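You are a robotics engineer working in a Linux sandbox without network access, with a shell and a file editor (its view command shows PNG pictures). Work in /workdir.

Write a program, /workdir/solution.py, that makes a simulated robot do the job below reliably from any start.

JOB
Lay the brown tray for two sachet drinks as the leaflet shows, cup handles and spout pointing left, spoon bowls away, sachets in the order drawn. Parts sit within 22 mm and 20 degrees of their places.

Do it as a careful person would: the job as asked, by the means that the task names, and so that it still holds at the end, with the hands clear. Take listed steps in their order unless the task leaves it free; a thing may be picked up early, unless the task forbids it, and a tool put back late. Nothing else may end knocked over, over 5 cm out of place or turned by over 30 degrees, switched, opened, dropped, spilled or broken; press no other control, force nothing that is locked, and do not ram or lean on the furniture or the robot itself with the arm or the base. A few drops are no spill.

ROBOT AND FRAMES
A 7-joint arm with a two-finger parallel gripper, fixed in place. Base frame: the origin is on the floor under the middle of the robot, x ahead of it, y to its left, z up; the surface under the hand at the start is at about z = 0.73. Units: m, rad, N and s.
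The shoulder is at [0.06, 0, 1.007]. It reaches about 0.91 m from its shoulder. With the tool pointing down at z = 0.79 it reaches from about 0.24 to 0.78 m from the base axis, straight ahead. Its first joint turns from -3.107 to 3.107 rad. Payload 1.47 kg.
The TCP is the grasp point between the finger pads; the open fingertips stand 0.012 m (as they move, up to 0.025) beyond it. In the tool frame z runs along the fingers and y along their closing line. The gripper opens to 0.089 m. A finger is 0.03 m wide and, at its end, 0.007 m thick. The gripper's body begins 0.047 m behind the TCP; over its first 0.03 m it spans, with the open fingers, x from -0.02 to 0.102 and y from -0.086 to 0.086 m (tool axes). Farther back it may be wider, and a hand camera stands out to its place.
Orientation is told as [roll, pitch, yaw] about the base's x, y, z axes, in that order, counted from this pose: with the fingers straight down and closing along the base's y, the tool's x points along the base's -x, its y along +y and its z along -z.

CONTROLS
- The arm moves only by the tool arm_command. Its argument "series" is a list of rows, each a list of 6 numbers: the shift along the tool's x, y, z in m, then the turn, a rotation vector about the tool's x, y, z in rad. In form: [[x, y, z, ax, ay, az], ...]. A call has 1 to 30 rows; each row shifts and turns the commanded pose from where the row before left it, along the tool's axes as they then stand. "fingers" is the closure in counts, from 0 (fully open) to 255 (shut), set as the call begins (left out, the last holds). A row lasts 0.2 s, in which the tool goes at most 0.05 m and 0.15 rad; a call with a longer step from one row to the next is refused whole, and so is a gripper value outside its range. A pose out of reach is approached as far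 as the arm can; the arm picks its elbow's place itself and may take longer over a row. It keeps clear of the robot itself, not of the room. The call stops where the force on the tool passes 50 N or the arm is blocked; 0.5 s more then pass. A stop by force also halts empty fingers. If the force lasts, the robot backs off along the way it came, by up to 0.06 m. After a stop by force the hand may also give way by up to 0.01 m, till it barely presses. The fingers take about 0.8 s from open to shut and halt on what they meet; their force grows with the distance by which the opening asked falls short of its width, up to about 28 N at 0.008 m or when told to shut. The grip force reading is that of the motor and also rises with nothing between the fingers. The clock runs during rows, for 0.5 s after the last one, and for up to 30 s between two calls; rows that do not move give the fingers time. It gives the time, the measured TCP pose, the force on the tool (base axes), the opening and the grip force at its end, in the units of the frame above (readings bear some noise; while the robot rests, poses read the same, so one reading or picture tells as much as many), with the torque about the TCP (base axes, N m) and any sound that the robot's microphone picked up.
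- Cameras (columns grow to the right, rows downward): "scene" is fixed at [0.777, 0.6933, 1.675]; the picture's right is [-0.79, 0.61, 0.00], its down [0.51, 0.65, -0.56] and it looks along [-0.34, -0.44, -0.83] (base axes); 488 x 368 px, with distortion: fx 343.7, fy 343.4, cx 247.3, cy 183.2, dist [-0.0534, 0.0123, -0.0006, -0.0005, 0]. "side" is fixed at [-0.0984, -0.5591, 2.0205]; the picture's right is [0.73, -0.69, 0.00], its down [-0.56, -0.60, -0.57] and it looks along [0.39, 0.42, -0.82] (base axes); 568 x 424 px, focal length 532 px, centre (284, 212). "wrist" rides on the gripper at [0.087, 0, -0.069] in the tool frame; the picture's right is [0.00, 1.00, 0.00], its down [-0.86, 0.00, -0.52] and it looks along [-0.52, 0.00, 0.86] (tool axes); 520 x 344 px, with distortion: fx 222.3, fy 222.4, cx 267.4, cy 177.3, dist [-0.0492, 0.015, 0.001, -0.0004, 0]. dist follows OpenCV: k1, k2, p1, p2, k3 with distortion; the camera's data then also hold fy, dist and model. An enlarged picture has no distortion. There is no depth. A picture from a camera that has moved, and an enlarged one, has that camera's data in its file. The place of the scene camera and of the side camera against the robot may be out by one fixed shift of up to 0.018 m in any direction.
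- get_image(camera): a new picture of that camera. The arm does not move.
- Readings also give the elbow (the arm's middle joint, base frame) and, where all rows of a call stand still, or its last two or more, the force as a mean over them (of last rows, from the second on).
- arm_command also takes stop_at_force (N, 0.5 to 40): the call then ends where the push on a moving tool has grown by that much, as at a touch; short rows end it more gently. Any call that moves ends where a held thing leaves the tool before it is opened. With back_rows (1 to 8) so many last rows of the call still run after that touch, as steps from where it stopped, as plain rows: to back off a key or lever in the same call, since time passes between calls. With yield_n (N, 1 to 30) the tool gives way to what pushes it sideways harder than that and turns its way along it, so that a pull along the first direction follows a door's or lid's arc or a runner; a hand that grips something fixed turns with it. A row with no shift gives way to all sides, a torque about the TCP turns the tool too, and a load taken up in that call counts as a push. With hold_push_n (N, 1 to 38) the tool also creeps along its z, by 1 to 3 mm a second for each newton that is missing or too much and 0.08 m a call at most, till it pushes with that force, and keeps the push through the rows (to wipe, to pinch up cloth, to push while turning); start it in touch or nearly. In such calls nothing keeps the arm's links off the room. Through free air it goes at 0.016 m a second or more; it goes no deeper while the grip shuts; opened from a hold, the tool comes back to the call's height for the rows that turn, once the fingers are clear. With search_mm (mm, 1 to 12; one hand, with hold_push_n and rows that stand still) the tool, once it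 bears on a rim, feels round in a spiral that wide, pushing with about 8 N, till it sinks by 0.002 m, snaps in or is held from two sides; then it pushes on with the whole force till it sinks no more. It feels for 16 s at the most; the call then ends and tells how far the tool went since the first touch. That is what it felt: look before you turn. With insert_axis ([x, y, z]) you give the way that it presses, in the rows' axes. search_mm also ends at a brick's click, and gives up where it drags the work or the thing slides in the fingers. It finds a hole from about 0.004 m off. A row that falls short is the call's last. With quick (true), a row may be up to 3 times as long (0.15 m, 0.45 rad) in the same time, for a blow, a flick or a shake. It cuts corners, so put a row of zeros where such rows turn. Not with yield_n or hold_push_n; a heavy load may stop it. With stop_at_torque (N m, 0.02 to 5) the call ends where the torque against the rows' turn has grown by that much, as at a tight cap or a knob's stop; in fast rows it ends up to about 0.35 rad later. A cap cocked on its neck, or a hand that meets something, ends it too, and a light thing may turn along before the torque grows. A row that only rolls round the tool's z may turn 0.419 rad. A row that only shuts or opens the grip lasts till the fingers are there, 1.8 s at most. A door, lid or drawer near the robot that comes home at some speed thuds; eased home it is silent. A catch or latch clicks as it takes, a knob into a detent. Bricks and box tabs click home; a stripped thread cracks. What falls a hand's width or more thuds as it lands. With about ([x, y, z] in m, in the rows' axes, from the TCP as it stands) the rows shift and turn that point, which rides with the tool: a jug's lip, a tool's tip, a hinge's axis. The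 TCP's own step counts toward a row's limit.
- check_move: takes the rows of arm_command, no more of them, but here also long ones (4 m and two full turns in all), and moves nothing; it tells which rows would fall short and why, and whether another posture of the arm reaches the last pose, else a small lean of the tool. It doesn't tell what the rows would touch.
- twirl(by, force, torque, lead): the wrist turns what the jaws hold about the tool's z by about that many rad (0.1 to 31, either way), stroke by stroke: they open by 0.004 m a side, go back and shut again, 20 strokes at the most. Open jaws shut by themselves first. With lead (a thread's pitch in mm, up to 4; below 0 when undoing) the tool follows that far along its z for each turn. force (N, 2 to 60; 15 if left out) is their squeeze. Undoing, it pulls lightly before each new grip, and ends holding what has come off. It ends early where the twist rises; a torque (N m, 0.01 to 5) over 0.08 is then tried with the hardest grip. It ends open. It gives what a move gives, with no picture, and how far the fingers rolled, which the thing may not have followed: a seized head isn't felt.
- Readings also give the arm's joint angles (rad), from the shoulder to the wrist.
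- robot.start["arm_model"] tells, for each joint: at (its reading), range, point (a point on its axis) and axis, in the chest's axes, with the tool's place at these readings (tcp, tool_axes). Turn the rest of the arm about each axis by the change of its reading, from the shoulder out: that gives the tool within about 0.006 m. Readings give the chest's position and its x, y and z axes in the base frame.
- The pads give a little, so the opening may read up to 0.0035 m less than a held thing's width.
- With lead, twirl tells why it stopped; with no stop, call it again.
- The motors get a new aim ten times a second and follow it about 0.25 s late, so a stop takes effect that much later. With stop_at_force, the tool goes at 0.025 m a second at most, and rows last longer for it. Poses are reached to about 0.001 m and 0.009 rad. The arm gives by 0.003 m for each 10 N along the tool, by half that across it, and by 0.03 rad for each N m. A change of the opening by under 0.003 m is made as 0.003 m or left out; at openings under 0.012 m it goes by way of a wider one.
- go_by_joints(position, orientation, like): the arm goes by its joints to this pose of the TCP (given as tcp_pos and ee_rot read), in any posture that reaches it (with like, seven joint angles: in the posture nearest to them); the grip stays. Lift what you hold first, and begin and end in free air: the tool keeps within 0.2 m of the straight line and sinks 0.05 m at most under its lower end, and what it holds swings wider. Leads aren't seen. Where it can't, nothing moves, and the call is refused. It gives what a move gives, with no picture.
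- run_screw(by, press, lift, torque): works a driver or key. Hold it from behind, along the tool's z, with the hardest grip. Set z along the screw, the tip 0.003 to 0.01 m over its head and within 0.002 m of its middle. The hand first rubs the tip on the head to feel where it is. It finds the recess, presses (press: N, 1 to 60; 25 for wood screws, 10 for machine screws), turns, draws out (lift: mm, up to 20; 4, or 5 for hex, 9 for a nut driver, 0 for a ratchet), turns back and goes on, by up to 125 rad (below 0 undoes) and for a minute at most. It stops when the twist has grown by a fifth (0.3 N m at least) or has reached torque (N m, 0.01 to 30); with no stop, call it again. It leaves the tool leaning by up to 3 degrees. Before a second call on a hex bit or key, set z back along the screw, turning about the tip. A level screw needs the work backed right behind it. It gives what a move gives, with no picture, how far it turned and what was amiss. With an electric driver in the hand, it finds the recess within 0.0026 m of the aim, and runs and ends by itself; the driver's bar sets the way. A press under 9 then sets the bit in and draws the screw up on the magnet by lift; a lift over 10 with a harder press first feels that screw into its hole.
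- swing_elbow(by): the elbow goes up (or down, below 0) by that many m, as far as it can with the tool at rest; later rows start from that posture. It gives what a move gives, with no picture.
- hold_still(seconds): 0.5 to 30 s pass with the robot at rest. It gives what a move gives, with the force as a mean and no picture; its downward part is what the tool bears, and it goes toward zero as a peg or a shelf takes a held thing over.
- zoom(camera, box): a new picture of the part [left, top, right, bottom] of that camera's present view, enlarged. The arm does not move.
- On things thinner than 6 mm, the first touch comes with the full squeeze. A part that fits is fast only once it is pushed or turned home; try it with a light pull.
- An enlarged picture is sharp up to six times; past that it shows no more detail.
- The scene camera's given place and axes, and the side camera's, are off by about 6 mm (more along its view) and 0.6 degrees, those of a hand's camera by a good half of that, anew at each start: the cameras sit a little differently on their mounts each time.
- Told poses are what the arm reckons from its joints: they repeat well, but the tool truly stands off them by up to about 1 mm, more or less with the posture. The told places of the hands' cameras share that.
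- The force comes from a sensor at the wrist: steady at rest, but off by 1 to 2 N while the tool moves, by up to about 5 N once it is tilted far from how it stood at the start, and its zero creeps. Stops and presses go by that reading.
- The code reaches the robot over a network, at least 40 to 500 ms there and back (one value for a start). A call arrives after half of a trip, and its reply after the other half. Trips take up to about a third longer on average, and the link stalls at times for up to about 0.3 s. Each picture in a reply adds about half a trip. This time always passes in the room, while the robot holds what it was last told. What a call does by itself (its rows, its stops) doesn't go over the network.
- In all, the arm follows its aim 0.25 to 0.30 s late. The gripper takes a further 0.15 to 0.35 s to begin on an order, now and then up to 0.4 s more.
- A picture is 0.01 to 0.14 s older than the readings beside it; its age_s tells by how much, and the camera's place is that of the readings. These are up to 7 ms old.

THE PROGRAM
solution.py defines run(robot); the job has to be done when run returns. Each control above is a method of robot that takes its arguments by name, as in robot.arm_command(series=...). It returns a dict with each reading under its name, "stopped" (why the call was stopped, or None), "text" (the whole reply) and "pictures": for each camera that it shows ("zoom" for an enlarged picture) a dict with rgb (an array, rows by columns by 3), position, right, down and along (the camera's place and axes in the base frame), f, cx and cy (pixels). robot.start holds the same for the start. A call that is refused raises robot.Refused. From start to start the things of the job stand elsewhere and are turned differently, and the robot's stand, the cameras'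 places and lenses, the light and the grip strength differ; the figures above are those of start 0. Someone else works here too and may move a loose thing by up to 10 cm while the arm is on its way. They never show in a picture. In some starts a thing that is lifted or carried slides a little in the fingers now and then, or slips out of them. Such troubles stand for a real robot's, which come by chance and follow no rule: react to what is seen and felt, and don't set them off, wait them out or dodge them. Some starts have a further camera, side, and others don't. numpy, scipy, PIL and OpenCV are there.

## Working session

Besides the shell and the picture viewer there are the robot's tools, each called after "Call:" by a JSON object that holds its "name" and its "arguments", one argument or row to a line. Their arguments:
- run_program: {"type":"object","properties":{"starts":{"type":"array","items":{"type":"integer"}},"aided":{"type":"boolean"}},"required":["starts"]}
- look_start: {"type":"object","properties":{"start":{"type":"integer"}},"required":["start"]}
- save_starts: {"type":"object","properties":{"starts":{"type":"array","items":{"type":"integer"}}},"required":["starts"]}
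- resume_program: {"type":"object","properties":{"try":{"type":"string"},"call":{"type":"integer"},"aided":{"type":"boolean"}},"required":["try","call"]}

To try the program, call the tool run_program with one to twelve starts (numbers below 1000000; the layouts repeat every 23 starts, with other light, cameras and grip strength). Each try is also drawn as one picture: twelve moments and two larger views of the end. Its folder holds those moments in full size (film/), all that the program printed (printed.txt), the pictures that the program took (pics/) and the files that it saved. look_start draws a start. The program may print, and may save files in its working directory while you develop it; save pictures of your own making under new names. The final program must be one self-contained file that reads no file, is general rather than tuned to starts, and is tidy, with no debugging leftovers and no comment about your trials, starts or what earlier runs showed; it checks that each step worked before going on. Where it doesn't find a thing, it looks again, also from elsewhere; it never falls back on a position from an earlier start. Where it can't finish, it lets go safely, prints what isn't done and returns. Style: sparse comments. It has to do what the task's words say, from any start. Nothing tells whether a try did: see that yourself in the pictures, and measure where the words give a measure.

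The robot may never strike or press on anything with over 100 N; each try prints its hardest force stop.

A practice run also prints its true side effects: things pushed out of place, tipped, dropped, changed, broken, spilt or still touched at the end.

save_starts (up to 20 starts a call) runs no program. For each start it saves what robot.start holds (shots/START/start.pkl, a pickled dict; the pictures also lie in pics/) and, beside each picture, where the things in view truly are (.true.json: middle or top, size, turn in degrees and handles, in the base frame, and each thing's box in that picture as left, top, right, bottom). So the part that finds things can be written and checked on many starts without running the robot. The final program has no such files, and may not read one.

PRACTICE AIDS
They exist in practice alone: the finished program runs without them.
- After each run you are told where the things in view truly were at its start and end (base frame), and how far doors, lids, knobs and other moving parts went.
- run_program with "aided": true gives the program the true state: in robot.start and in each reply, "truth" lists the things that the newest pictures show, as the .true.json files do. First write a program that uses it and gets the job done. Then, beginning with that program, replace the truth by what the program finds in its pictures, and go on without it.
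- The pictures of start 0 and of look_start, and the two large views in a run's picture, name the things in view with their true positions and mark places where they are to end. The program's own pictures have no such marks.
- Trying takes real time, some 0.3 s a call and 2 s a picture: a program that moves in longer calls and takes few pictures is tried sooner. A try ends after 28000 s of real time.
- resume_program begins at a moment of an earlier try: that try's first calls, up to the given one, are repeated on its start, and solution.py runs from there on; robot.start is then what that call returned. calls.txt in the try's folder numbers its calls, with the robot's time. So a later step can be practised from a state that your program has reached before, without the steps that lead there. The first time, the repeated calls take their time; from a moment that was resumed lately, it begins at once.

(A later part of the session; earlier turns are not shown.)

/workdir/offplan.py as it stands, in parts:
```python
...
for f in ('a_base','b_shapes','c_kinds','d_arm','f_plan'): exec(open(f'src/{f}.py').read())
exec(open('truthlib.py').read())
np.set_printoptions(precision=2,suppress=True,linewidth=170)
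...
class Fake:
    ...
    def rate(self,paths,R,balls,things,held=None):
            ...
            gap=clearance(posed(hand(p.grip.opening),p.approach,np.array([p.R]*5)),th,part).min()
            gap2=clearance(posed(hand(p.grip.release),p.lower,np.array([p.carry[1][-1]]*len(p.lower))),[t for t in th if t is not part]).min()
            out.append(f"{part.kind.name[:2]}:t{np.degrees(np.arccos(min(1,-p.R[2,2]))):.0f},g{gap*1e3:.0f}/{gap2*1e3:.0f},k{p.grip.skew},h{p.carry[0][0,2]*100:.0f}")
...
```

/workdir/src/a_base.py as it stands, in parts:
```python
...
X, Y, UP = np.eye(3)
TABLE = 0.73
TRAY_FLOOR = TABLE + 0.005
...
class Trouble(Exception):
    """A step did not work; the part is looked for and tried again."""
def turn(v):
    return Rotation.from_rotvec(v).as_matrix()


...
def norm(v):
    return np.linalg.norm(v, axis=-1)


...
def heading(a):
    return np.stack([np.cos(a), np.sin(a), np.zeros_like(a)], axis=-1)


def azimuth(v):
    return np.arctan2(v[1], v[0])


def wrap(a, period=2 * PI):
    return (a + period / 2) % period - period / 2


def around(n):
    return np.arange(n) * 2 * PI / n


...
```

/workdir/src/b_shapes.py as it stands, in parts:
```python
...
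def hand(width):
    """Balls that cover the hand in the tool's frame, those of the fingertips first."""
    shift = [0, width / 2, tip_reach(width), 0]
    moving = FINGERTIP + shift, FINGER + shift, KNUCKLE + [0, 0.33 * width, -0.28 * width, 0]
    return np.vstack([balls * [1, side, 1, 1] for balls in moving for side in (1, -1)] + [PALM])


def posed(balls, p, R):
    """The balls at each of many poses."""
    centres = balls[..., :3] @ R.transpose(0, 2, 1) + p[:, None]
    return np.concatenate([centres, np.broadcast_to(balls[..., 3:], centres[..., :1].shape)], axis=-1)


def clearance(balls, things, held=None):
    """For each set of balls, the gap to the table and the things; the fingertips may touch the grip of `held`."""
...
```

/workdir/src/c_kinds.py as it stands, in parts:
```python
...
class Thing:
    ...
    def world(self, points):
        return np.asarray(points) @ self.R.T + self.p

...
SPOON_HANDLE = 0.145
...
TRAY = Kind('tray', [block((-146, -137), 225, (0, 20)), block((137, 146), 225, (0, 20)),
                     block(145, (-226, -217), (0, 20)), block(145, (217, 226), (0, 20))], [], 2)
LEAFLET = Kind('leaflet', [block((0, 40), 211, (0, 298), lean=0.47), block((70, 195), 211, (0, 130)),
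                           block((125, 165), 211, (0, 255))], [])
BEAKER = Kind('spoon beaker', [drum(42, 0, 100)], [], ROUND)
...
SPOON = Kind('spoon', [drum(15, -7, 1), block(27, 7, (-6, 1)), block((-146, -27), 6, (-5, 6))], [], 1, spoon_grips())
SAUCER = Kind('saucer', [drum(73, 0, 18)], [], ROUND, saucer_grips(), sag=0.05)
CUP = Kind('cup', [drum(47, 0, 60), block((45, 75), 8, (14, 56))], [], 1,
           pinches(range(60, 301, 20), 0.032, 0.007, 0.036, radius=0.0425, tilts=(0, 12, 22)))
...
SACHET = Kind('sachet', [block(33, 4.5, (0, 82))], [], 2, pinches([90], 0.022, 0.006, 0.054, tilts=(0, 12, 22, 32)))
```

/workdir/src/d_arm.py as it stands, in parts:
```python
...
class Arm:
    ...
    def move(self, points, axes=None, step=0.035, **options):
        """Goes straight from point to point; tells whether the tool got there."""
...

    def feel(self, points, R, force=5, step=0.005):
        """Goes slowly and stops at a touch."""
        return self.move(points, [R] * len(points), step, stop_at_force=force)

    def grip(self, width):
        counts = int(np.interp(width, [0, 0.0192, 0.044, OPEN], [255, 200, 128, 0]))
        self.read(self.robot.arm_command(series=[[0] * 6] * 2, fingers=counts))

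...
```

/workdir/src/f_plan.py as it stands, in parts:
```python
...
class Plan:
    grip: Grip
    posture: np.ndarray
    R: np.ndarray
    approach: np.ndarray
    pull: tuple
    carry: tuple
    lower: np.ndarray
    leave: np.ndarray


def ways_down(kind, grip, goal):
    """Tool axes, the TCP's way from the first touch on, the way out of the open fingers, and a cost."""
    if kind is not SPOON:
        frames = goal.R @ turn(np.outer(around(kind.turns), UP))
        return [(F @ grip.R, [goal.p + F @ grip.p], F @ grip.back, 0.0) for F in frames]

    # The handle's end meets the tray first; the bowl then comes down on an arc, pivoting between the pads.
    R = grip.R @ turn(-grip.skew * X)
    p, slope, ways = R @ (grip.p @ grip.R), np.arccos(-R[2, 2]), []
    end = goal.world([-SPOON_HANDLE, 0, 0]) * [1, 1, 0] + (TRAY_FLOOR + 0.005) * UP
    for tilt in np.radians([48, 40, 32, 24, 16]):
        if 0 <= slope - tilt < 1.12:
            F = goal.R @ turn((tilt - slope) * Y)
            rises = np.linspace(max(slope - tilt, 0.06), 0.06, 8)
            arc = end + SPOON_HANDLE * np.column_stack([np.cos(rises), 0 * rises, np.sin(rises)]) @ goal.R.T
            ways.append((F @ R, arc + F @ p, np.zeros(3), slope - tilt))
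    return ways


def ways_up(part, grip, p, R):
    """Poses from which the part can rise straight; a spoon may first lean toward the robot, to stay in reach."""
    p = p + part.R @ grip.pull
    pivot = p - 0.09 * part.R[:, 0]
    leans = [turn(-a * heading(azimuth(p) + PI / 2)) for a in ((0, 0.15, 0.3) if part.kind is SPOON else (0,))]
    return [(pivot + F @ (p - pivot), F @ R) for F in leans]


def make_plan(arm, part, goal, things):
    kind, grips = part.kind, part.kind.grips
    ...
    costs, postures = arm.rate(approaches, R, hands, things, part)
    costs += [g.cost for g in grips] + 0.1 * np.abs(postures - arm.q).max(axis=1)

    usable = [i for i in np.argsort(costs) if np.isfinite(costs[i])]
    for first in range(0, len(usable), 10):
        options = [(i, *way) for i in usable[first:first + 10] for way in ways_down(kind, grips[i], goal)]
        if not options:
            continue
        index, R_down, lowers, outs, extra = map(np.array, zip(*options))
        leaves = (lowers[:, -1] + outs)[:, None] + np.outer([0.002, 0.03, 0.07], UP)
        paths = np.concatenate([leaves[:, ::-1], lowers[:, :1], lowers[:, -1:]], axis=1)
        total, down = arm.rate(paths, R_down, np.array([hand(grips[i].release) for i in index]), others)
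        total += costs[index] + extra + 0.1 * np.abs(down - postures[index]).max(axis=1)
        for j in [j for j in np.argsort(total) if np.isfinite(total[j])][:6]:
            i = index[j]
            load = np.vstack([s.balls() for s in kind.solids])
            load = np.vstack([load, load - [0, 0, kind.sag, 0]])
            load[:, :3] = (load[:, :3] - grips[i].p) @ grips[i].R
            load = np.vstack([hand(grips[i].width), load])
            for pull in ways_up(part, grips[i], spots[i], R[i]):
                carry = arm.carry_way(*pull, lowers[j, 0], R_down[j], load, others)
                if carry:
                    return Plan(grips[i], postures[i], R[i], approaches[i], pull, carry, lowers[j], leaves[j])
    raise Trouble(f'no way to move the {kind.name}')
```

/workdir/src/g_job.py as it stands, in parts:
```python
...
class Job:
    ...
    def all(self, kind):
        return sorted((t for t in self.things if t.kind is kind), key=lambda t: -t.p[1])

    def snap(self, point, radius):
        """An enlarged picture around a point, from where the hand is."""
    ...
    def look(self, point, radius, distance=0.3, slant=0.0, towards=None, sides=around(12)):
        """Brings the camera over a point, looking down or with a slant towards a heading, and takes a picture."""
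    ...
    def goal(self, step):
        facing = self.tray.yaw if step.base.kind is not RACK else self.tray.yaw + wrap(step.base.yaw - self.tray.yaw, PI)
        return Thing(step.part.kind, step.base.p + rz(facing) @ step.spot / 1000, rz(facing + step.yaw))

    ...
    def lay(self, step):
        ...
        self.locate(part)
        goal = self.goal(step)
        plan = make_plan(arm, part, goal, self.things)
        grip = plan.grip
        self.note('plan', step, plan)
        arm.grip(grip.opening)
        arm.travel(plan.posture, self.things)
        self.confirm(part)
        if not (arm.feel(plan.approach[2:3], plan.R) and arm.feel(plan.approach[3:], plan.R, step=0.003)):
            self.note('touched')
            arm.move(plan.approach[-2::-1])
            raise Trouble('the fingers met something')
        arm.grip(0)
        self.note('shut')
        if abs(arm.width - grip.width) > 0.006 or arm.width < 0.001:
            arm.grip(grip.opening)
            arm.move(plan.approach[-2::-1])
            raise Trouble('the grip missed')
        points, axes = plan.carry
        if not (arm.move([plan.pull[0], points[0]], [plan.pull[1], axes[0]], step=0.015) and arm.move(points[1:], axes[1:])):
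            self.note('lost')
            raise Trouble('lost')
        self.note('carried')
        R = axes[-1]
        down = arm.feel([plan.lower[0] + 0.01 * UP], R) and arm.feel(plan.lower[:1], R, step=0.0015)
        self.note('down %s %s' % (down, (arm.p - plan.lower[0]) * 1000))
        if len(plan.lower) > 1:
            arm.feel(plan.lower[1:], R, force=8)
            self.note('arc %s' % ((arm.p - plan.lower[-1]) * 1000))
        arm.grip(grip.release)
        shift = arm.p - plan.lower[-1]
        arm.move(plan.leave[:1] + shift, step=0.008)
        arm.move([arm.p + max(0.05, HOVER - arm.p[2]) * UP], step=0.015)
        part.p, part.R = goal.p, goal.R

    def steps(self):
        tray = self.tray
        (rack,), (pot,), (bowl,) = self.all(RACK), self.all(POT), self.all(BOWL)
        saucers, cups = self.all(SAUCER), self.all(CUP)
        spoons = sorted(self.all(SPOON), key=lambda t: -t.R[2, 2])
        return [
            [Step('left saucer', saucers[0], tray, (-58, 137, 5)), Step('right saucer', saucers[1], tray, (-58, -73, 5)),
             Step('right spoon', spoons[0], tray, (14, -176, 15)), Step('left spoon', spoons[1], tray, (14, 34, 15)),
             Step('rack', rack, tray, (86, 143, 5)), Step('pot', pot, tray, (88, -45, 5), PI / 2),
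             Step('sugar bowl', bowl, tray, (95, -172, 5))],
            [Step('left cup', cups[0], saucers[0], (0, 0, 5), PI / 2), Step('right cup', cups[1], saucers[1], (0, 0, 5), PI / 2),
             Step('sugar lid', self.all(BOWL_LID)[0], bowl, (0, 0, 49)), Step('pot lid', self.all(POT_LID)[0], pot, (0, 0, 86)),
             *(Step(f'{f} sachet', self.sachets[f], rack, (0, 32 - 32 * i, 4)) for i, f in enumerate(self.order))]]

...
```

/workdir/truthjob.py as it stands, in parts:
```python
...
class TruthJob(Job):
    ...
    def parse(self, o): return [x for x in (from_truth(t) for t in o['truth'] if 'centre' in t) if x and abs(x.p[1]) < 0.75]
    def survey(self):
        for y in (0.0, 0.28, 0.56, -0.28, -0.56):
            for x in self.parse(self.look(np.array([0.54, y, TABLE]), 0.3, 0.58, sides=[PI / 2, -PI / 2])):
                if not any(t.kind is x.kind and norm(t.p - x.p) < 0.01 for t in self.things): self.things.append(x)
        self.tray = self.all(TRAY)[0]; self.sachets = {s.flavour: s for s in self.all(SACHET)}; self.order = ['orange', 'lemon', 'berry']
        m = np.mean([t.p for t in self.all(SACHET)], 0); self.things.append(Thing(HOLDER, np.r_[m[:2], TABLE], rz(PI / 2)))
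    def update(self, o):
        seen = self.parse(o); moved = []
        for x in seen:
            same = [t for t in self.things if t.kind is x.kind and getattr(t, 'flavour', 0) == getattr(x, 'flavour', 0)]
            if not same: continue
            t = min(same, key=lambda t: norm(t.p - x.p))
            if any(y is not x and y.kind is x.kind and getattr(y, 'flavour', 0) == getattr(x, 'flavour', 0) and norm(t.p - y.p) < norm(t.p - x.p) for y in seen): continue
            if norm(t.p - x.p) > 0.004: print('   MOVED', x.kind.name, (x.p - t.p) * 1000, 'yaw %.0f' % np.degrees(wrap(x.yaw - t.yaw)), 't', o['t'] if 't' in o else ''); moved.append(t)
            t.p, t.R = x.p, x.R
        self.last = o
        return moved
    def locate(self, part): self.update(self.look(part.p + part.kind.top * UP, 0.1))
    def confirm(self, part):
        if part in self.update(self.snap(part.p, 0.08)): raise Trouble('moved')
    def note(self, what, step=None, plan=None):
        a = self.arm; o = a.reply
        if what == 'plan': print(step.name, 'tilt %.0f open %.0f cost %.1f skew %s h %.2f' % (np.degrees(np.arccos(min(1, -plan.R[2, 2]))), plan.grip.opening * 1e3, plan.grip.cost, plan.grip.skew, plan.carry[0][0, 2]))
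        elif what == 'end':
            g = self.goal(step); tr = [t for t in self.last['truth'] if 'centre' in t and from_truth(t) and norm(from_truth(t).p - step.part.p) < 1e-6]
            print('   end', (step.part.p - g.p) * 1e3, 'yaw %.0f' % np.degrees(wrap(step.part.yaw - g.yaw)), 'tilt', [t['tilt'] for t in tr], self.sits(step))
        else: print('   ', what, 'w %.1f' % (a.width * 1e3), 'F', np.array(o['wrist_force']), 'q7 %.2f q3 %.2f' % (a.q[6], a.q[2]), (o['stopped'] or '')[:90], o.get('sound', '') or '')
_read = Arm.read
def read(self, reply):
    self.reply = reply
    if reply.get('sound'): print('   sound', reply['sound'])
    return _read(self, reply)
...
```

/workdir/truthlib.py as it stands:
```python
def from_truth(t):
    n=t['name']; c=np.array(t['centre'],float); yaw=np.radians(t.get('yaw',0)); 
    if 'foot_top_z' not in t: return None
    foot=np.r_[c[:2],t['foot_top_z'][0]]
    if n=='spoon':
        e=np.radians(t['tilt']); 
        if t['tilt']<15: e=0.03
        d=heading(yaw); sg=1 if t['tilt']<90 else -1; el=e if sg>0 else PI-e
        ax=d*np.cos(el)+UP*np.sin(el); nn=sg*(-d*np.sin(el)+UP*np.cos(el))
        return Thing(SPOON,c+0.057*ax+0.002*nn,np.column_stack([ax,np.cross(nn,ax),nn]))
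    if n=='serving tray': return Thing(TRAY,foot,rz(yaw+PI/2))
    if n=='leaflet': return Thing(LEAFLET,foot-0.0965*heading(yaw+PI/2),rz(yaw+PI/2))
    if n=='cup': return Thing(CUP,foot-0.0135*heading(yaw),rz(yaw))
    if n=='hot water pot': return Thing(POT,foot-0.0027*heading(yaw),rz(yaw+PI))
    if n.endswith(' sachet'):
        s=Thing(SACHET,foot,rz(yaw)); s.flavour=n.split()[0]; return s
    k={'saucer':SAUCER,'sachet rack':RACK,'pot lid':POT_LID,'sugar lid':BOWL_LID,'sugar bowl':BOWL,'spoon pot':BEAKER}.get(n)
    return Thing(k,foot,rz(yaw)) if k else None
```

View /workdir/pics/t.png

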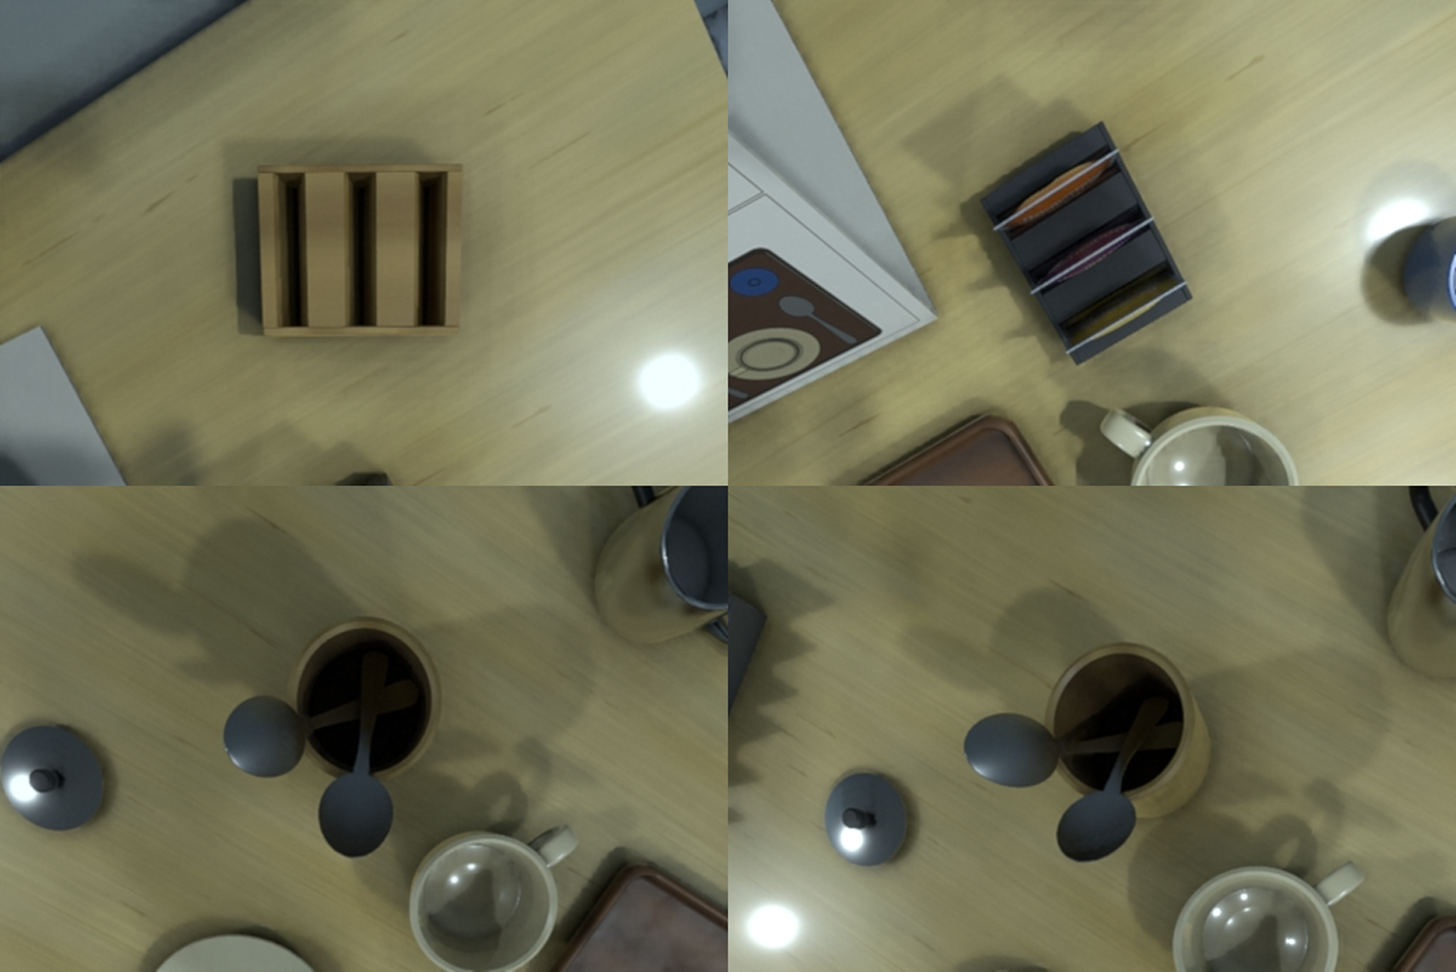

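```bash
cd /workdir && sed -n 1,30p runs/015_start15/calls.txt | cut -c1-170; ls runs/015_start15/pics | wc -l; ls runs/015_start15/pics | head -20; grep -n "" runs/015_start15/calls.txt | sed -n 165,200p | cut -c1-150
```

```text
1 2.8 s go_by_joints
2 3.3 s zoom
3 5.7 s go_by_joints
4 6.1 s zoom
5 8.1 s go_by_joints
6 8.6 s zoom
7 12.4 s go_by_joints
8 12.8 s zoom
9 15.0 s go_by_joints
10 15.5 s zoom
11 18.8 s go_by_joints
12 19.3 s zoom
13 22.5 s arm_command
14 25.0 s go_by_joints
15 25.6 s zoom
16 30.6 s arm_command
17 34.7 s arm_command
18 36.5 s arm_command
19 39.0 s arm_command
20 44.0 s arm_command
21 47.7 s arm_command
22 50.0 s arm_command
23 51.8 s arm_command
24 53.9 s arm_command
25 57.0 s go_by_joints
26 57.6 s zoom
27 61.0 s go_by_joints
28 61.5 s zoom
29 63.7 s arm_command
30 66.2 s go_by_joints
114
000_scene.json
000_scene.png
000_side.json
000_side.png
000_wrist.json
000_wrist.png
002_zoom.json
002_zoom.png
005_zoom.json
005_zoom.png
007_zoom.json
007_zoom.png
010_zoom.json
010_zoom.png
012_zoom.json
012_zoom.png
015_zoom.json
015_zoom.png
019_zoom.json
019_zoom.png
165:165 380.8 s zoom
166:166 384.1 s arm_command
167:167 386.1 s go_by_joints
168:168 386.6 s zoom
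169:169 390.5 s arm_command
170:170 392.9 s arm_command
171:171 394.9 s arm_command
172:172 397.1 s arm_command
173:173 402.2 s arm_command
174:174 408.1 s arm_command
175:175 412.1 s arm_command
176:176 414.6 s arm_command
177:177 416.4 s arm_command
178:178 417.7 s arm_command
179:179 419.9 s arm_command
180:180 421.8 s go_by_joints
181:181 422.4 s zoom
182:182 425.1 s go_by_joints
183:183 425.6 s zoom
184:184 427.9 s arm_command
185:185 430.1 s go_by_joints
186:186 430.7 s zoom
187:187 434.5 s arm_command
188:188 436.9 s arm_command
189:189 439.0 s arm_command
190:190 441.5 s arm_command
191:191 446.5 s arm_command
192:192 450.6 s arm_command
193:193 452.8 s arm_command
194:194 454.7 s arm_command
195:195 455.9 s arm_command
196:196 458.0 s arm_command
197:197 460.9 s go_by_joints
198:198 461.4 s zoom
199:199 463.9 s go_by_joints
200:200 464.4 s zoom
```

```bash
cd /workdir && python - <<'E'
import re
s=open('src/f_plan.py').read()
a=s.index('def ways_down'); b=s.index('def ways_up')
s=s[:a]+'''def ways_down(kind, grip, goal):
    """Ways to set a part down: the TCP's points and axes, the way out of the open fingers, and a cost."""
    if kind is SPOON:
        return spoon_ways_down(grip, goal)
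    shifts, tilts = np.zeros((1, 3)), np.eye(3)[None]
    if kind is SACHET:
        # One corner dips into the slot, finds its end, and the sachet then straightens up against it.
        tilts = turn(np.outer([0.2, 0.2, 0.2, 0, 0], Y))
        shifts = np.array([[27, 0, 31], [27, 0, 21], [33.3, 0, 21], [34.7, 0, 21], [34, 0, 0]]) / 1000 - tilts @ (0.0325 * X)
    return [(goal.p + (shifts + tilts @ grip.p) @ F.T, F @ tilts @ grip.R, F @ grip.back, 0.0)
            for F in goal.R @ turn(np.outer(around(kind.turns), UP))]


def spoon_ways_down(grip, goal):
    """The handle's end meets the tray first; the bowl then comes down on an arc, pivoting between the pads."""
    R = grip.R @ turn(-grip.skew * X)
    p, slope, ways = R @ (grip.p @ grip.R), np.arccos(-R[2, 2]), []
    end = goal.world([-SPOON_HANDLE, 0, 0]) * [1, 1, 0] + (TRAY_FLOOR + 0.005) * UP
    for tilt in np.radians([48, 40, 32, 24, 16]):
        if 0 <= slope - tilt < 1.12:
            F = goal.R @ turn((tilt - slope) * Y)
            rises = np.linspace(max(slope - tilt, 0.06), 0.06, 8)
            arc = end + SPOON_HANDLE * np.column_stack([np.cos(rises), 0 * rises, np.sin(rises)]) @ goal.R.T
            ways.append((arc + F @ p, np.tile(F @ R, (8, 1, 1)), np.zeros(3), slope - tilt))
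    return ways


'''+s[b:]
s=s.replace("    lower: np.ndarray\n","    lower: tuple\n")
s=s.replace("index, R_down, lowers, outs, extra","index, lowers, axes, outs, extra")
s=s.replace("arm.rate(paths, R_down,","arm.rate(paths, axes[:, -1],")
s=s.replace("""            i = index[j]
""","""            i = index[j]
            if clearance(posed(hand(grips[i].width), lowers[j], axes[j]), others).min() < 0:
                continue
""")
s=s.replace("lowers[j, 0], R_down[j], load","lowers[j, 0], axes[j, 0], load").replace("carry, lowers[j], leaves[j])","carry, (lowers[j], axes[j]), leaves[j])")
open('src/f_plan.py','w').write(s)

s=open('src/d_arm.py').read()
s=s.replace('''    def feel(self, points, R, force=5, step=0.005):
        """Goes slowly and stops at a touch."""
        return self.move(points, [R] * len(points), step, stop_at_force=force)
''','''    def feel(self, points, axes=None, force=5, step=0.005):
        """Goes slowly and stops at a touch."""
        return self.move(points, axes, step, stop_at_force=force)
''')
open('src/d_arm.py','w').write(s)

s=open('src/g_job.py').read()
s=s.replace("arm.feel(plan.approach[2:3], plan.R) and arm.feel(plan.approach[3:], plan.R, step=0.003)","arm.feel(plan.approach[2:], [plan.R] * 3, step=0.004)")
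a=s.index("        R = axes[-1]"); b=s.index("        arm.grip(grip.release)")
s=s[:a]+'''        self.confirm(None)
        points, axes = plan.lower
        down = arm.feel([points[0] + (0.012 + part.kind.sag) * UP], axes[:1])
        self.note('down %s %s' % (down, (arm.p - points[0]) * 1000))
        down = arm.feel(points, axes, force=18 if part.kind in (SAUCER, CUP) else 7, step=0.003)
        self.note('set %s %s' % (down, (arm.p - points[-1]) * 1000))
'''+s[b:]
s=s.replace("shift = arm.p - plan.lower[-1]","shift = arm.p - points[-1]")
open('src/g_job.py','w').write(s)

s=open('truthjob.py').read()
s=s.replace("""        self.tray = self.all(TRAY)[0];""","""        self.tray = self.all(TRAY)[0]; self.locate(self.all(SPOON)[0])
        try: self.update(self.look(self.tray.p + [0.25, 0, 0.1], 0.25, 0.42, slant=0.6, towards=0.0))
        except Trouble: pass
        if not self.all(LEAFLET): print('no leaflet'); self.things.append(Thing(LEAFLET, self.tray.world([0.18, 0, 0]), np.eye(3)))
        if not self.all(BEAKER): print('no beaker'); sp = max(self.all(SPOON), key=lambda t: t.R[2, 2]); self.things.append(Thing(BEAKER, np.r_[(sp.p - 0.057 * sp.R[:, 0] - 0.017 * heading(sp.yaw))[:2], TABLE], np.eye(3)))
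        self.sachets""").replace("self.sachets self.sachets","self.sachets")
s=s.replace("            if not same: continue\n","            if not same:\n                if x.kind in (LEAFLET, BEAKER): self.things.append(x)\n                continue\n")
s=s.replace("""        if part in self.update(self.snap(part.p, 0.08)): raise Trouble('moved')""","""        if part is None:
            o = self.snap(self.arm.p, 0.15); part = self.part
            for x in self.parse(o):
                if x.kind is part.kind and getattr(x, 'flavour', 0) == getattr(part, 'flavour', 0) and norm(x.p - self.arm.p) < 0.1 and x.p[2] > 0.742:
                    g = self.plan.grip; R = self.arm.R @ g.R.T
                    print('    in hand', (x.p - (self.arm.p - R @ g.p)) * 1e3, 'yaw %.0f' % np.degrees(wrap(x.yaw - azimuth(R[:, 0]))), 'tilt', x.tilt)
            return
        if part in self.update(self.snap(part.p, 0.08)): raise Trouble('moved')""")
s=s.replace("        if what == 'plan': print(","        if what == 'plan': self.part, self.plan = step.part, plan; print(")
s=s.replace("        elif what == 'end':","        elif what in ('carried',) or what.startswith('down True'): pass\n        elif what == 'end':")
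s=s.replace("(o['stopped'] or '')[:90]","(o['stopped'] or '')[:60]")
s=s.replace("if norm(t.p - x.p) > 0.004: print(","if norm(t.p - x.p) > 0.004 and t is not getattr(self, 'placed', None): print(")
s=s.replace("t.p, t.R = x.p, x.R","t.p, t.R, t.tilt = x.p, x.R, x.tilt")
open('truthjob.py','w').write(s)
s=open('truthlib.py').read()
s=s.replace("def from_truth(t):","def from_truth(t):\n    x=_ft(t)\n    if x: x.tilt=t.get('tilt')\n    return x\ndef _ft(t):")
open('truthlib.py','w').write(s)
s=open('offplan.py').read()
s=s.replace("p.lower,np.array([p.carry[1][-1]]*len(p.lower))","*p.lower")
open('offplan.py','w').write(s)
E
cat > mk_truth.sh <<'E'
cat src/a_base.py src/b_shapes.py src/c_kinds.py src/d_arm.py src/f_plan.py src/g_job.py truthlib.py truthjob.py > solution.py
E
sh mk_truth.sh; grep -n "self.sachets" truthjob.py | cut -c1-150; time python offplan.py 15 0 3 13
```

```text
14:        self.sachets = {s.flavour: s for s in self.all(SACHET)}; self.order = ['orange', 'lemon', 'berry']
15 10s sp:t1,g2/6,k0,h97 sp:t72,g17/14,k0,h98 ra:t42,g6/36,k0.0,h98
0 5s sp:t1,g4/6,k0,h97 sp:t72,g17/14,k0,h100 ra:t0,g25/4,k0.0,h85
3 9s sp:t1,g3/6,k0,h97 sp:t12,g18/14,k0,h100 ra:t32,g6/5,k0.0,h95
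13 5s sp:t1,g2/6,k0,h97 sp:t15,g14/14,k-0.15,h100 ra:t0,g25/4,k0.0,h85
real	0m32.562s
user	0m29.894s
sys	0m0.510s
```

Call:
{"name": "run_program", "arguments": {
  "starts": [15,13,5],
  "aided": true
}}

```text
start 15: the program ran to its end; ended at 653 s after 270 calls; force stops 0; side effects: none; picture: runs/016_start15/film.png
truly, at the start (base frame, m): serving tray middle [0.47, -0.01, 0.74], turned -90.0 degrees; saucer middle [0.362, 0.393, 0.739], turned -87.0 degrees; cup middle [0.549, 0.294, 0.76], turned -20.0 degrees; spoon middle [0.587, 0.415, 0.809], turned -157.0 degrees; saucer middle [0.35, -0.384, 0.739], turned -99.0 degrees; cup middle [0.529, -0.314, 0.76], turned 25.0 degrees; spoon middle [0.589, 0.435, 0.809], turned 140.0 degrees; sachet rack middle [0.815, -0.404, 0.746], turned -29.0 degrees; orange sachet middle [0.696, -0.325, 0.775], turned -90.0 degrees; lemon sachet middle [0.632, -0.325, 0.775], turned -90.0 degrees; berry sachet middle [0.664, -0.325, 0.775], turned -90.0 degrees; hot water pot middle [0.761, 0.311, 0.776], turned 59.0 degrees; pot lid middle [0.458, 0.584, 0.743], turned 24.0 degrees; sugar bowl middle [0.55, -0.502, 0.757], turned 0.0 degrees; sugar lid middle [0.423, -0.542, 0.743], turned 42.0 degrees
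truly, at the end (base frame, m): serving tray middle [0.47, -0.01, 0.74], turned -90.0 degrees; saucer middle [0.408, 0.124, 0.744], turned -179.0 degrees; cup middle [0.412, 0.138, 0.77], turned 88.0 degrees; spoon middle [0.426, -0.184, 0.742], turned -1.0 degrees; saucer middle [0.408, -0.081, 0.744], turned 0.0 degrees; cup middle [0.41, -0.073, 0.77], turned 91.0 degrees; spoon middle [0.428, 0.024, 0.742], turned 1.0 degrees; sachet rack middle [0.562, 0.132, 0.751], turned 180.0 degrees; orange sachet middle [0.562, 0.163, 0.78], turned 0.0 degrees; lemon sachet middle [0.561, 0.132, 0.78], turned 0.0 degrees; berry sachet middle [0.562, 0.099, 0.78], turned -1.0 degrees; hot water pot middle [0.559, -0.058, 0.781], turned -90.0 degrees; pot lid middle [0.558, -0.055, 0.834], turned -31.0 degrees; sugar bowl middle [0.564, -0.182, 0.762], turned 0.0 degrees; sugar lid middle [0.564, -0.182, 0.797], turned 75.0 degrees; leaflet middle [0.791, -0.028, 0.863], turned -95.0 degrees
truly, parts that move: light switch rocker turns from -7 (shut) to 7 (open) degrees: 7 at the start, 7 to 7 on the way, 7 at the end
t 0 open 76 cost 0.0 skew 0.0 h 0.86
    shut w 57.6 F [0.1 0.3 0.1] q7 -0.01 q3 0.01  
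    in hand [-0.2 -0.5  0.3] yaw -0 tilt 0
    set True [-0.8  0.1  0.5] w 57.6 F [ 0.2  0.4 -0.5] q7 0.47 q3 0.06  
   end [-1.  0.  0.] yaw 0 tilt [0] True
left cup tilt 0 open 32 cost 0.0 skew 0.0 h 0.84
    shut w 8.3 F [-1.3  1.4  4.2] q7 0.30 q3 0.02  
    in hand [ 2.7  0.5 -8.8] yaw 0 tilt 5
    set True [ 1.5 -0.3  3.9] w 8.3 F [0.3 0.5 5.5] q7 -1.71 q3 0.17  
   end [3.5 0.5 0. ] yaw -2 tilt [0] True
right cup tilt 0 open 32 cost 0.0 skew 0.0 h 0.84
    shut w 8.3 F [0.4 2.6 4. ] q7 0.07 q3 -0.01  
    in hand [ -0.   -2.8 -10. ] yaw -0 tilt 5
    set True [ 1.3 -1.1  3.6] w 8.3 F [-0.7 -0.2  4.1] q7 -0.68 q3 0.18  
   MOVED cup [ 2.2 -5.5  0. ] yaw 1 t 
   end [ 2.2 -5.5  0. ] yaw 1 tilt [0] True
sugar lid tilt 0 open 36 cost 0.0 skew 0.0 h 0.86
    shut w 14.7 F [0.4 0.  0.1] q7 -0.15 q3 -0.02  
    in hand [-0.  -0.2 -0.2] yaw 0 tilt 0
    set True [ 0.2 -0.2  0.5] w 14.7 F [-0.2  0.6  2.2] q7 -0.01 q3 0.21  
   end [0. 0. 0.] yaw 75 tilt [0] True
pot lid tilt 12 open 36 cost 0.2 skew 0.0 h 0.90
    shut w 14.7 F [ 0.3 -0.2  0.7] q7 0.04 q3 0.01  
    lost w 0.0 F [ 0.1 -0.1 -0.2] q7 0.04 q3 0.02 stopped in row 8: the held thing left the tool; the commande 
pot lid lost
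pot lid tilt 12 open 36 cost 0.2 skew 0.0 h 0.90
    shut w 14.7 F [0.4 0.2 0.2] q7 0.11 q3 0.03  
    in hand [-0.4  0.  -0.2] yaw 0 tilt 0
    set True [-0.3 -0.2  0.4] w 14.7 F [ 0.4  0.1 -0.7] q7 -0.23 q3 -0.43  
   end [-1.   0.3  0. ] yaw -31 tilt [0] True
orange sachet tilt 12 open 22 cost 0.2 skew 0.0 h 0.92
    shut w 6.4 F [0.3 0.5 0.1] q7 1.24 q3 -0.04  
    in hand [ 7.8 -0.1 -6.3] yaw -0 tilt 12
    set True [-0.1  0.2  0.9] w 6.4 F [ 0.4  0.5 -0.4] q7 0.61 q3 0.30  
   end [-0.6  2.   0. ] yaw 0 tilt [2] True
lemon sachet tilt 0 open 22 cost 0.0 skew 0.0 h 0.91
    shut w 6.4 F [0.6 0.2 0.3] q7 1.04 q3 -0.03  
    in hand [ 7.5  0.5 -6.1] yaw 0 tilt 12
    set False [-0.1 -0.4  4.4] w 6.4 F [0.1 0.4 0.9] q7 0.41 q3 0.37 stopped in row 25: the force on the tool changed by as much  
   MOVED sachet [ 4. -4.  0.] yaw 0 t 
   end [-1. -1.  0.] yaw 0 tilt [0] True
berry sachet tilt 0 open 22 cost 0.0 skew 0.0 h 0.91
    shut w 6.4 F [0.1 0.  0.2] q7 1.07 q3 0.00  
    in hand [  6.8  -0.9 -12.5] yaw 0 tilt 11
    set False [ 0.8 -0.5  5.9] w 6.4 F [-0.2 -0.8  0.9] q7 0.36 q3 0.40 stopped in row 26: the force on the tool changed by as much  
   end [ 0. -1.  0.] yaw -1 tilt [1] True

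start 13: the program ran to its end; ended at 630 s after 305 calls; force stops 0; side effects: none; picture: runs/016_start13/film.png
truly, at the start (base frame, m): serving tray middle [0.47, 0.04, 0.74], turned -90.0 degrees; saucer middle [0.362, 0.377, 0.739], turned -84.0 degrees; cup middle [0.544, 0.387, 0.76], turned 6.0 degrees; spoon middle [0.533, 0.507, 0.809], turned -171.0 degrees; saucer middle [0.357, -0.298, 0.739], turned -96.0 degrees; cup middle [0.529, -0.264, 0.76], turned 25.0 degrees; spoon middle [0.54, 0.526, 0.809], turned 127.0 degrees; sachet rack middle [0.562, -0.483, 0.746], turned -37.0 degrees; orange sachet middle [0.696, -0.275, 0.775], turned -90.0 degrees; lemon sachet middle [0.632, -0.275, 0.775], turned -90.0 degrees; berry sachet middle [0.664, -0.275, 0.775], turned -90.0 degrees; hot water pot middle [0.695, 0.386, 0.776], turned -102.0 degrees; pot lid middle [0.377, 0.529, 0.744], turned -36.0 degrees; sugar bowl middle [0.673, -0.432, 0.757], turned 63.0 degrees; sugar lid middle [0.333, -0.467, 0.743], turned 73.0 degrees; spoon pot middle [0.55, 0.512, 0.78], turned -105.0 degrees
truly, at the end (base frame, m): serving tray middle [0.47, 0.04, 0.74], turned -90.0 degrees; saucer middle [0.406, 0.176, 0.744], turned 164.0 degrees; cup middle [0.409, 0.191, 0.77], turned 89.0 degrees; spoon middle [0.426, -0.145, 0.742], turned -8.0 degrees; saucer middle [0.402, -0.022, 0.744], turned -35.0 degrees; cup middle [0.397, -0.014, 0.77], turned 103.0 degrees; spoon middle [0.425, 0.075, 0.742], turned -1.0 degrees; sachet rack middle [0.56, 0.183, 0.751], turned 0.0 degrees; orange sachet middle [0.56, 0.217, 0.78], turned 1.0 degrees; lemon sachet middle [0.56, 0.182, 0.78], turned 0.0 degrees; berry sachet middle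 [0.56, 0.153, 0.78], turned 0.0 degrees; hot water pot middle [0.559, -0.009, 0.781], turned -90.0 degrees; pot lid middle [0.559, -0.007, 0.834], turned -89.0 degrees; sugar bowl middle [0.566, -0.134, 0.762], turned 44.0 degrees; sugar lid middle [0.566, -0.135, 0.797], turned 120.0 degrees; leaflet middle [0.787, 0.028, 0.863], turned -88.0 degrees
 yaw 44 tilt [0] True
left cup tilt 0 open 32 cost 0.0 skew 0.0 h 0.84
    shut w 8.5 F [-2.2  1.   4.6] q7 -0.02 q3 0.03  
    in hand [ 2.6  0.5 -8. ] yaw 1 tilt 5
    set True [1.1 0.3 3.7] w 8.5 F [1.  0.1 4.5] q7 -1.57 q3 0.21  
   end [2.8 1.5 0. ] yaw -1 tilt [0] True
right cup tilt 0 open 32 cost 0.0 skew 0.0 h 0.84
    shut w 8.5 F [-0.5 -0.6  3.7] q7 -0.18 q3 -0.03  
    in hand [ 51.7 -64.3  -7.2] yaw 13 tilt 7
    set True [-0.1  0.1  0.6] w 8.5 F [-0.4 -0.1  5. ] q7 -0.86 q3 0.19  
   MOVED spoon [  1.9 -11.    0. ] yaw -3 t 
   MOVED cup [ 77.1 -63.4 -27. ] yaw -8 t 
   end [ 77.1 -63.4 -27. ] yaw -8 tilt [34] False
right cup tilt 12 open 32 cost 0.2 skew 0.0 h 0.86
    shut w 16.7 F [-0.1  3.2 10.5] q7 -0.36 q3 0.08  
right cup the grip missed
   MOVED spoon [-2.4 -5.   0. ] yaw -4 t 
   MOVED saucer [-6.  9.  0.] yaw -4 t 
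   MOVED cup [-6.3 -6.1 16. ] yaw 3 t 
right cup tilt 0 open 32 cost 0.0 skew 0.0 h 0.84
    shut w 9.2 F [ 0.8 -0.2  3.1] q7 0.09 q3 0.03  
    in hand [-2.  -2.  -0.5] yaw 2 tilt 10
    set True [-0.1  0.  -0.5] w 8.8 F [ 0.   0.1 -1.4] q7 0.14 q3 0.09  
   MOVED cup [-4.  -2.2  0. ] yaw 13 t 
   end [-2.  -5.2  0. ] yaw 13 tilt [0] False
sugar lid tilt 12 open 36 cost 0.2 skew 0.0 h 0.87
    shut w 14.8 F [-0.5  0.3  0.4] q7 0.05 q3 0.01  
    in hand [-0.2 -0.3  0.2] yaw 0 tilt 0
    set True [ 0.  -0.3  0.3] w 14.8 F [-0.6  0.3  0.1] q7 0.12 q3 0.29  
   end [ 0. -1.  0.] yaw 120 tilt [0] True
pot lid tilt 12 open 36 cost 0.2 skew 0.0 h 0.90
    shut w 14.8 F [-0.1  0.   0.6] q7 0.14 q3 0.03  
    in hand [-0.4  0.1 -2.2] yaw -0 tilt 0
    set True [ 0.4 -0.4  1. ] w 14.8 F [-1.  -0.4  1.7] q7 -0.10 q3 -0.50  
   end [ 0.  -0.7  0. ] yaw -90 tilt [0] True
orange sachet tilt 0 open 22 cost 0.0 skew 0.0 h 0.91
    shut w 6.5 F [-0.1  0.1  0.2] q7 1.16 q3 -0.03  
    in hand [ 7. -0. -7.] yaw -0 tilt 12
    set True [-0.3 -0.2  0.1] w 6.5 F [0.1 0.1 0.1] q7 0.55 q3 0.38  
   end [-1.  2.  0.] yaw 1 tilt [2] True
lemon sachet tilt 0 open 22 cost 0.0 skew 0.0 h 0.91
    shut w 6.5 F [-0.1  0.1  0.3] q7 1.10 q3 -0.04  
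    in hand [ 7.1  0.5 -7.2] yaw 0 tilt 12
    set True [ 0.3 -0.1  0.3] w 6.5 F [0.  0.2 1.2] q7 0.49 q3 0.35  
   end [ 0. -1.  0.] yaw 0 tilt [3] True
berry sachet tilt 0 open 22 cost 0.0 skew 0.0 h 0.89
    shut w 6.5 F [0.  0.1 0.2] q7 1.13 q3 -0.04  
    in hand [ 6.7 -0.8 -7.3] yaw 0 tilt 11
    set True [-0.  -0.2  0.9] w 6.5 F [-0.4 -0.1  1.9] q7 0.45 q3 0.41  
   end [0. 2. 0.] yaw 0 tilt [3] True

start 5: the program ran to its end; ended at 493 s after 253 calls; force stops 0; side effects: none; picture: runs/016_start5/film.png
truly, at the start (base frame, m): serving tray middle [0.47, -0.06, 0.74], turned -90.0 degrees; saucer middle [0.346, 0.3, 0.739], turned -95.0 degrees; cup middle [0.548, 0.249, 0.76], turned -20.0 degrees; spoon middle [0.507, 0.392, 0.809], turned -161.0 degrees; saucer middle [0.353, -0.399, 0.739], turned -96.0 degrees; cup middle [0.532, -0.372, 0.76], turned 29.0 degrees; spoon middle [0.511, 0.413, 0.809], turned 137.0 degrees; sachet rack middle [0.46, -0.547, 0.746], turned -104.0 degrees; orange sachet middle [0.696, -0.375, 0.775], turned -90.0 degrees; lemon sachet middle [0.632, -0.375, 0.775], turned -90.0 degrees; berry sachet middle [0.664, -0.375, 0.775], turned -90.0 degrees; hot water pot middle [0.714, 0.255, 0.776], turned -7.0 degrees; pot lid middle [0.642, 0.436, 0.744], turned -63.0 degrees; sugar bowl middle [0.741, -0.486, 0.757], turned -54.0 degrees; sugar lid middle [0.323, -0.573, 0.743], turned -18.0 degrees; spoon pot middle [0.523, 0.401, 0.78], turned -95.0 degrees
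truly, at the end (base frame, m): serving tray middle [0.47, -0.06, 0.74], turned -90.0 degrees; saucer middle [0.411, 0.077, 0.744], turned -179.0 degrees; cup middle [0.417, 0.091, 0.77], turned 86.0 degrees; spoon middle [0.427, -0.237, 0.742], turned 0.0 degrees; saucer middle [0.406, -0.131, 0.744], turned 1.0 degrees; cup middle [0.408, -0.122, 0.77], turned 88.0 degrees; spoon middle [0.429, -0.024, 0.742], turned -1.0 degrees; sachet rack middle [0.559, 0.082, 0.751], turned 0.0 degrees; orange sachet middle [0.696, -0.375, 0.775], turned -90.0 degrees; lemon sachet middle [0.559, 0.08, 0.78], turned 1.0 degrees; berry sachet middle [0.558, 0.048, 0.78], turned 0.0 degrees; hot water pot middle [0.559, -0.11, 0.781], turned -88.0 degrees; pot lid middle [0.558, -0.108, 0.834], turned -119.0 degrees; sugar bowl middle [0.565, -0.233, 0.762], turned 30.0 degrees; sugar lid middle [0.565, -0.233, 0.797], turned 15.0 degrees; leaflet middle [0.763, -0.11, 0.863], turned -93.0 degrees
truly, parts that move: light switch rocker turns from -7 (shut) to 7 (open) degrees: 7 at the start, 7 to 7 on the way, 7 at the end
 0.0 h 0.85
    shut w 74.1 F [0.  0.5 2.9] q7 -0.69 q3 -0.01  
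    in hand [ 0.6 -1.4 -1. ] yaw 0 tilt 0
    set True [0.  0.  1.1] w 74.1 F [ 0.2  0.2 -1. ] q7 -1.14 q3 0.48  
   end [ 1. -1.  0.] yaw 0 tilt [0] True
pot tilt 0 open 89 cost 0.0 skew 0.0 h 0.88
    shut w 69.9 F [0.1 0.  0.1] q7 -0.03 q3 0.01  
    in hand [ 0.2 -1.3 -1.5] yaw 1 tilt 1
    set True [ 1.  -0.1  1. ] w 69.5 F [ 0.5 -0.3 -0.2] q7 0.73 q3 -0.30  
   end [ 1.  -1.3  0. ] yaw 1 tilt [0] True
sugar bowl tilt 32 open 76 cost 0.6 skew 0.0 h 0.87
    shut w 57.4 F [-0.3 -0.1 -0.1] q7 -0.32 q3 0.07  
    in hand [ 0.7 -0.8  1.2] yaw -1 tilt 0
    set True [ 0.1 -0.5 -0.2] w 57.4 F [ 0.1  0.2 -1.2] q7 -1.86 q3 0.64  
   end [ 1. -1.  0.] yaw 30 tilt [0] True
left cup tilt 0 open 32 cost 0.0 skew 0.0 h 0.84
    shut w 8.4 F [-0.7  1.6  4. ] q7 0.22 q3 0.00  
    in hand [ 2.8  1.2 -8.9] yaw -3 tilt 5
    set True [1.2 0.5 4. ] w 8.0 F [-0.3  0.2  5.4] q7 -1.83 q3 0.09  
   MOVED cup [4.1 0.5 0. ] yaw -4 t 
   end [4.1 0.5 0. ] yaw -4 tilt [0] True
right cup tilt 0 open 32 cost 0.0 skew 0.0 h 0.84
    shut w 8.4 F [-0.6  1.8  3.9] q7 -0.07 q3 -0.02  
    in hand [  1.8  -3.1 -12.5] yaw -2 tilt 5
    set True [ 0.8 -1.3  3.9] w 8.0 F [0.  0.4 5.4] q7 -0.80 q3 0.17  
   MOVED cup [ 1.5 -4.5  0. ] yaw -2 t 
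   end [ 1.5 -4.5  0. ] yaw -2 tilt [0] True
sugar lid tilt 12 open 36 cost 0.2 skew 0.0 h 0.87
    shut w 14.8 F [ 0.3 -0.4  0.2] q7 -0.09 q3 -0.03  
    in hand [-1.8  0.1 -1. ] yaw -1 tilt 0
    set True [0.6 0.3 0.7] w 14.8 F [0.  0.3 0.6] q7 0.23 q3 0.20  
   end [0. 0. 0.] yaw 15 tilt [0] True
pot lid tilt 12 open 36 cost 0.2 skew 0.0 h 0.90
    shut w 14.8 F [-0.1  0.1  0.1] q7 -0.10 q3 0.02  
    in hand [-0.5 -1.1  0.9] yaw 0 tilt 0
    set True [ 0.4 -0.3 -0.2] w 14.8 F [-0.3  0.  -0.6] q7 0.01 q3 -0.35  
   end [-0.9 -0.7  0. ] yaw -119 tilt [0] True
orange sachet no way to move the sachet
orange sachet no way to move the sachet
orange sachet no way to move the sachet
lemon sachet tilt 0 open 22 cost 0.0 skew 0.0 h 0.91
    shut w 6.8 F [0.7 0.1 0.1] q7 0.98 q3 -0.02  
    in hand [ 5.9  0.2 -5.4] yaw 0 tilt 11
    set True [1.5 0.  0.1] w 6.8 F [0.  0.3 0. ] q7 0.29 q3 0.38  
   end [ 0. -2.  0.] yaw 0 tilt [2] True
berry sachet tilt 12 open 22 cost 0.2 skew 0.0 h 0.92
    shut w 6.8 F [0.1 0.1 0.2] q7 1.16 q3 -0.04  
    in hand [ 7.3 -0.1 -5.5] yaw -0 tilt 11
    set True [-0.3  0.   0.9] w 6.8 F [ 0.1  0.2 -0.1] q7 0.27 q3 0.33  
   end [-1. -2.  0.] yaw 0 tilt [2] True
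```

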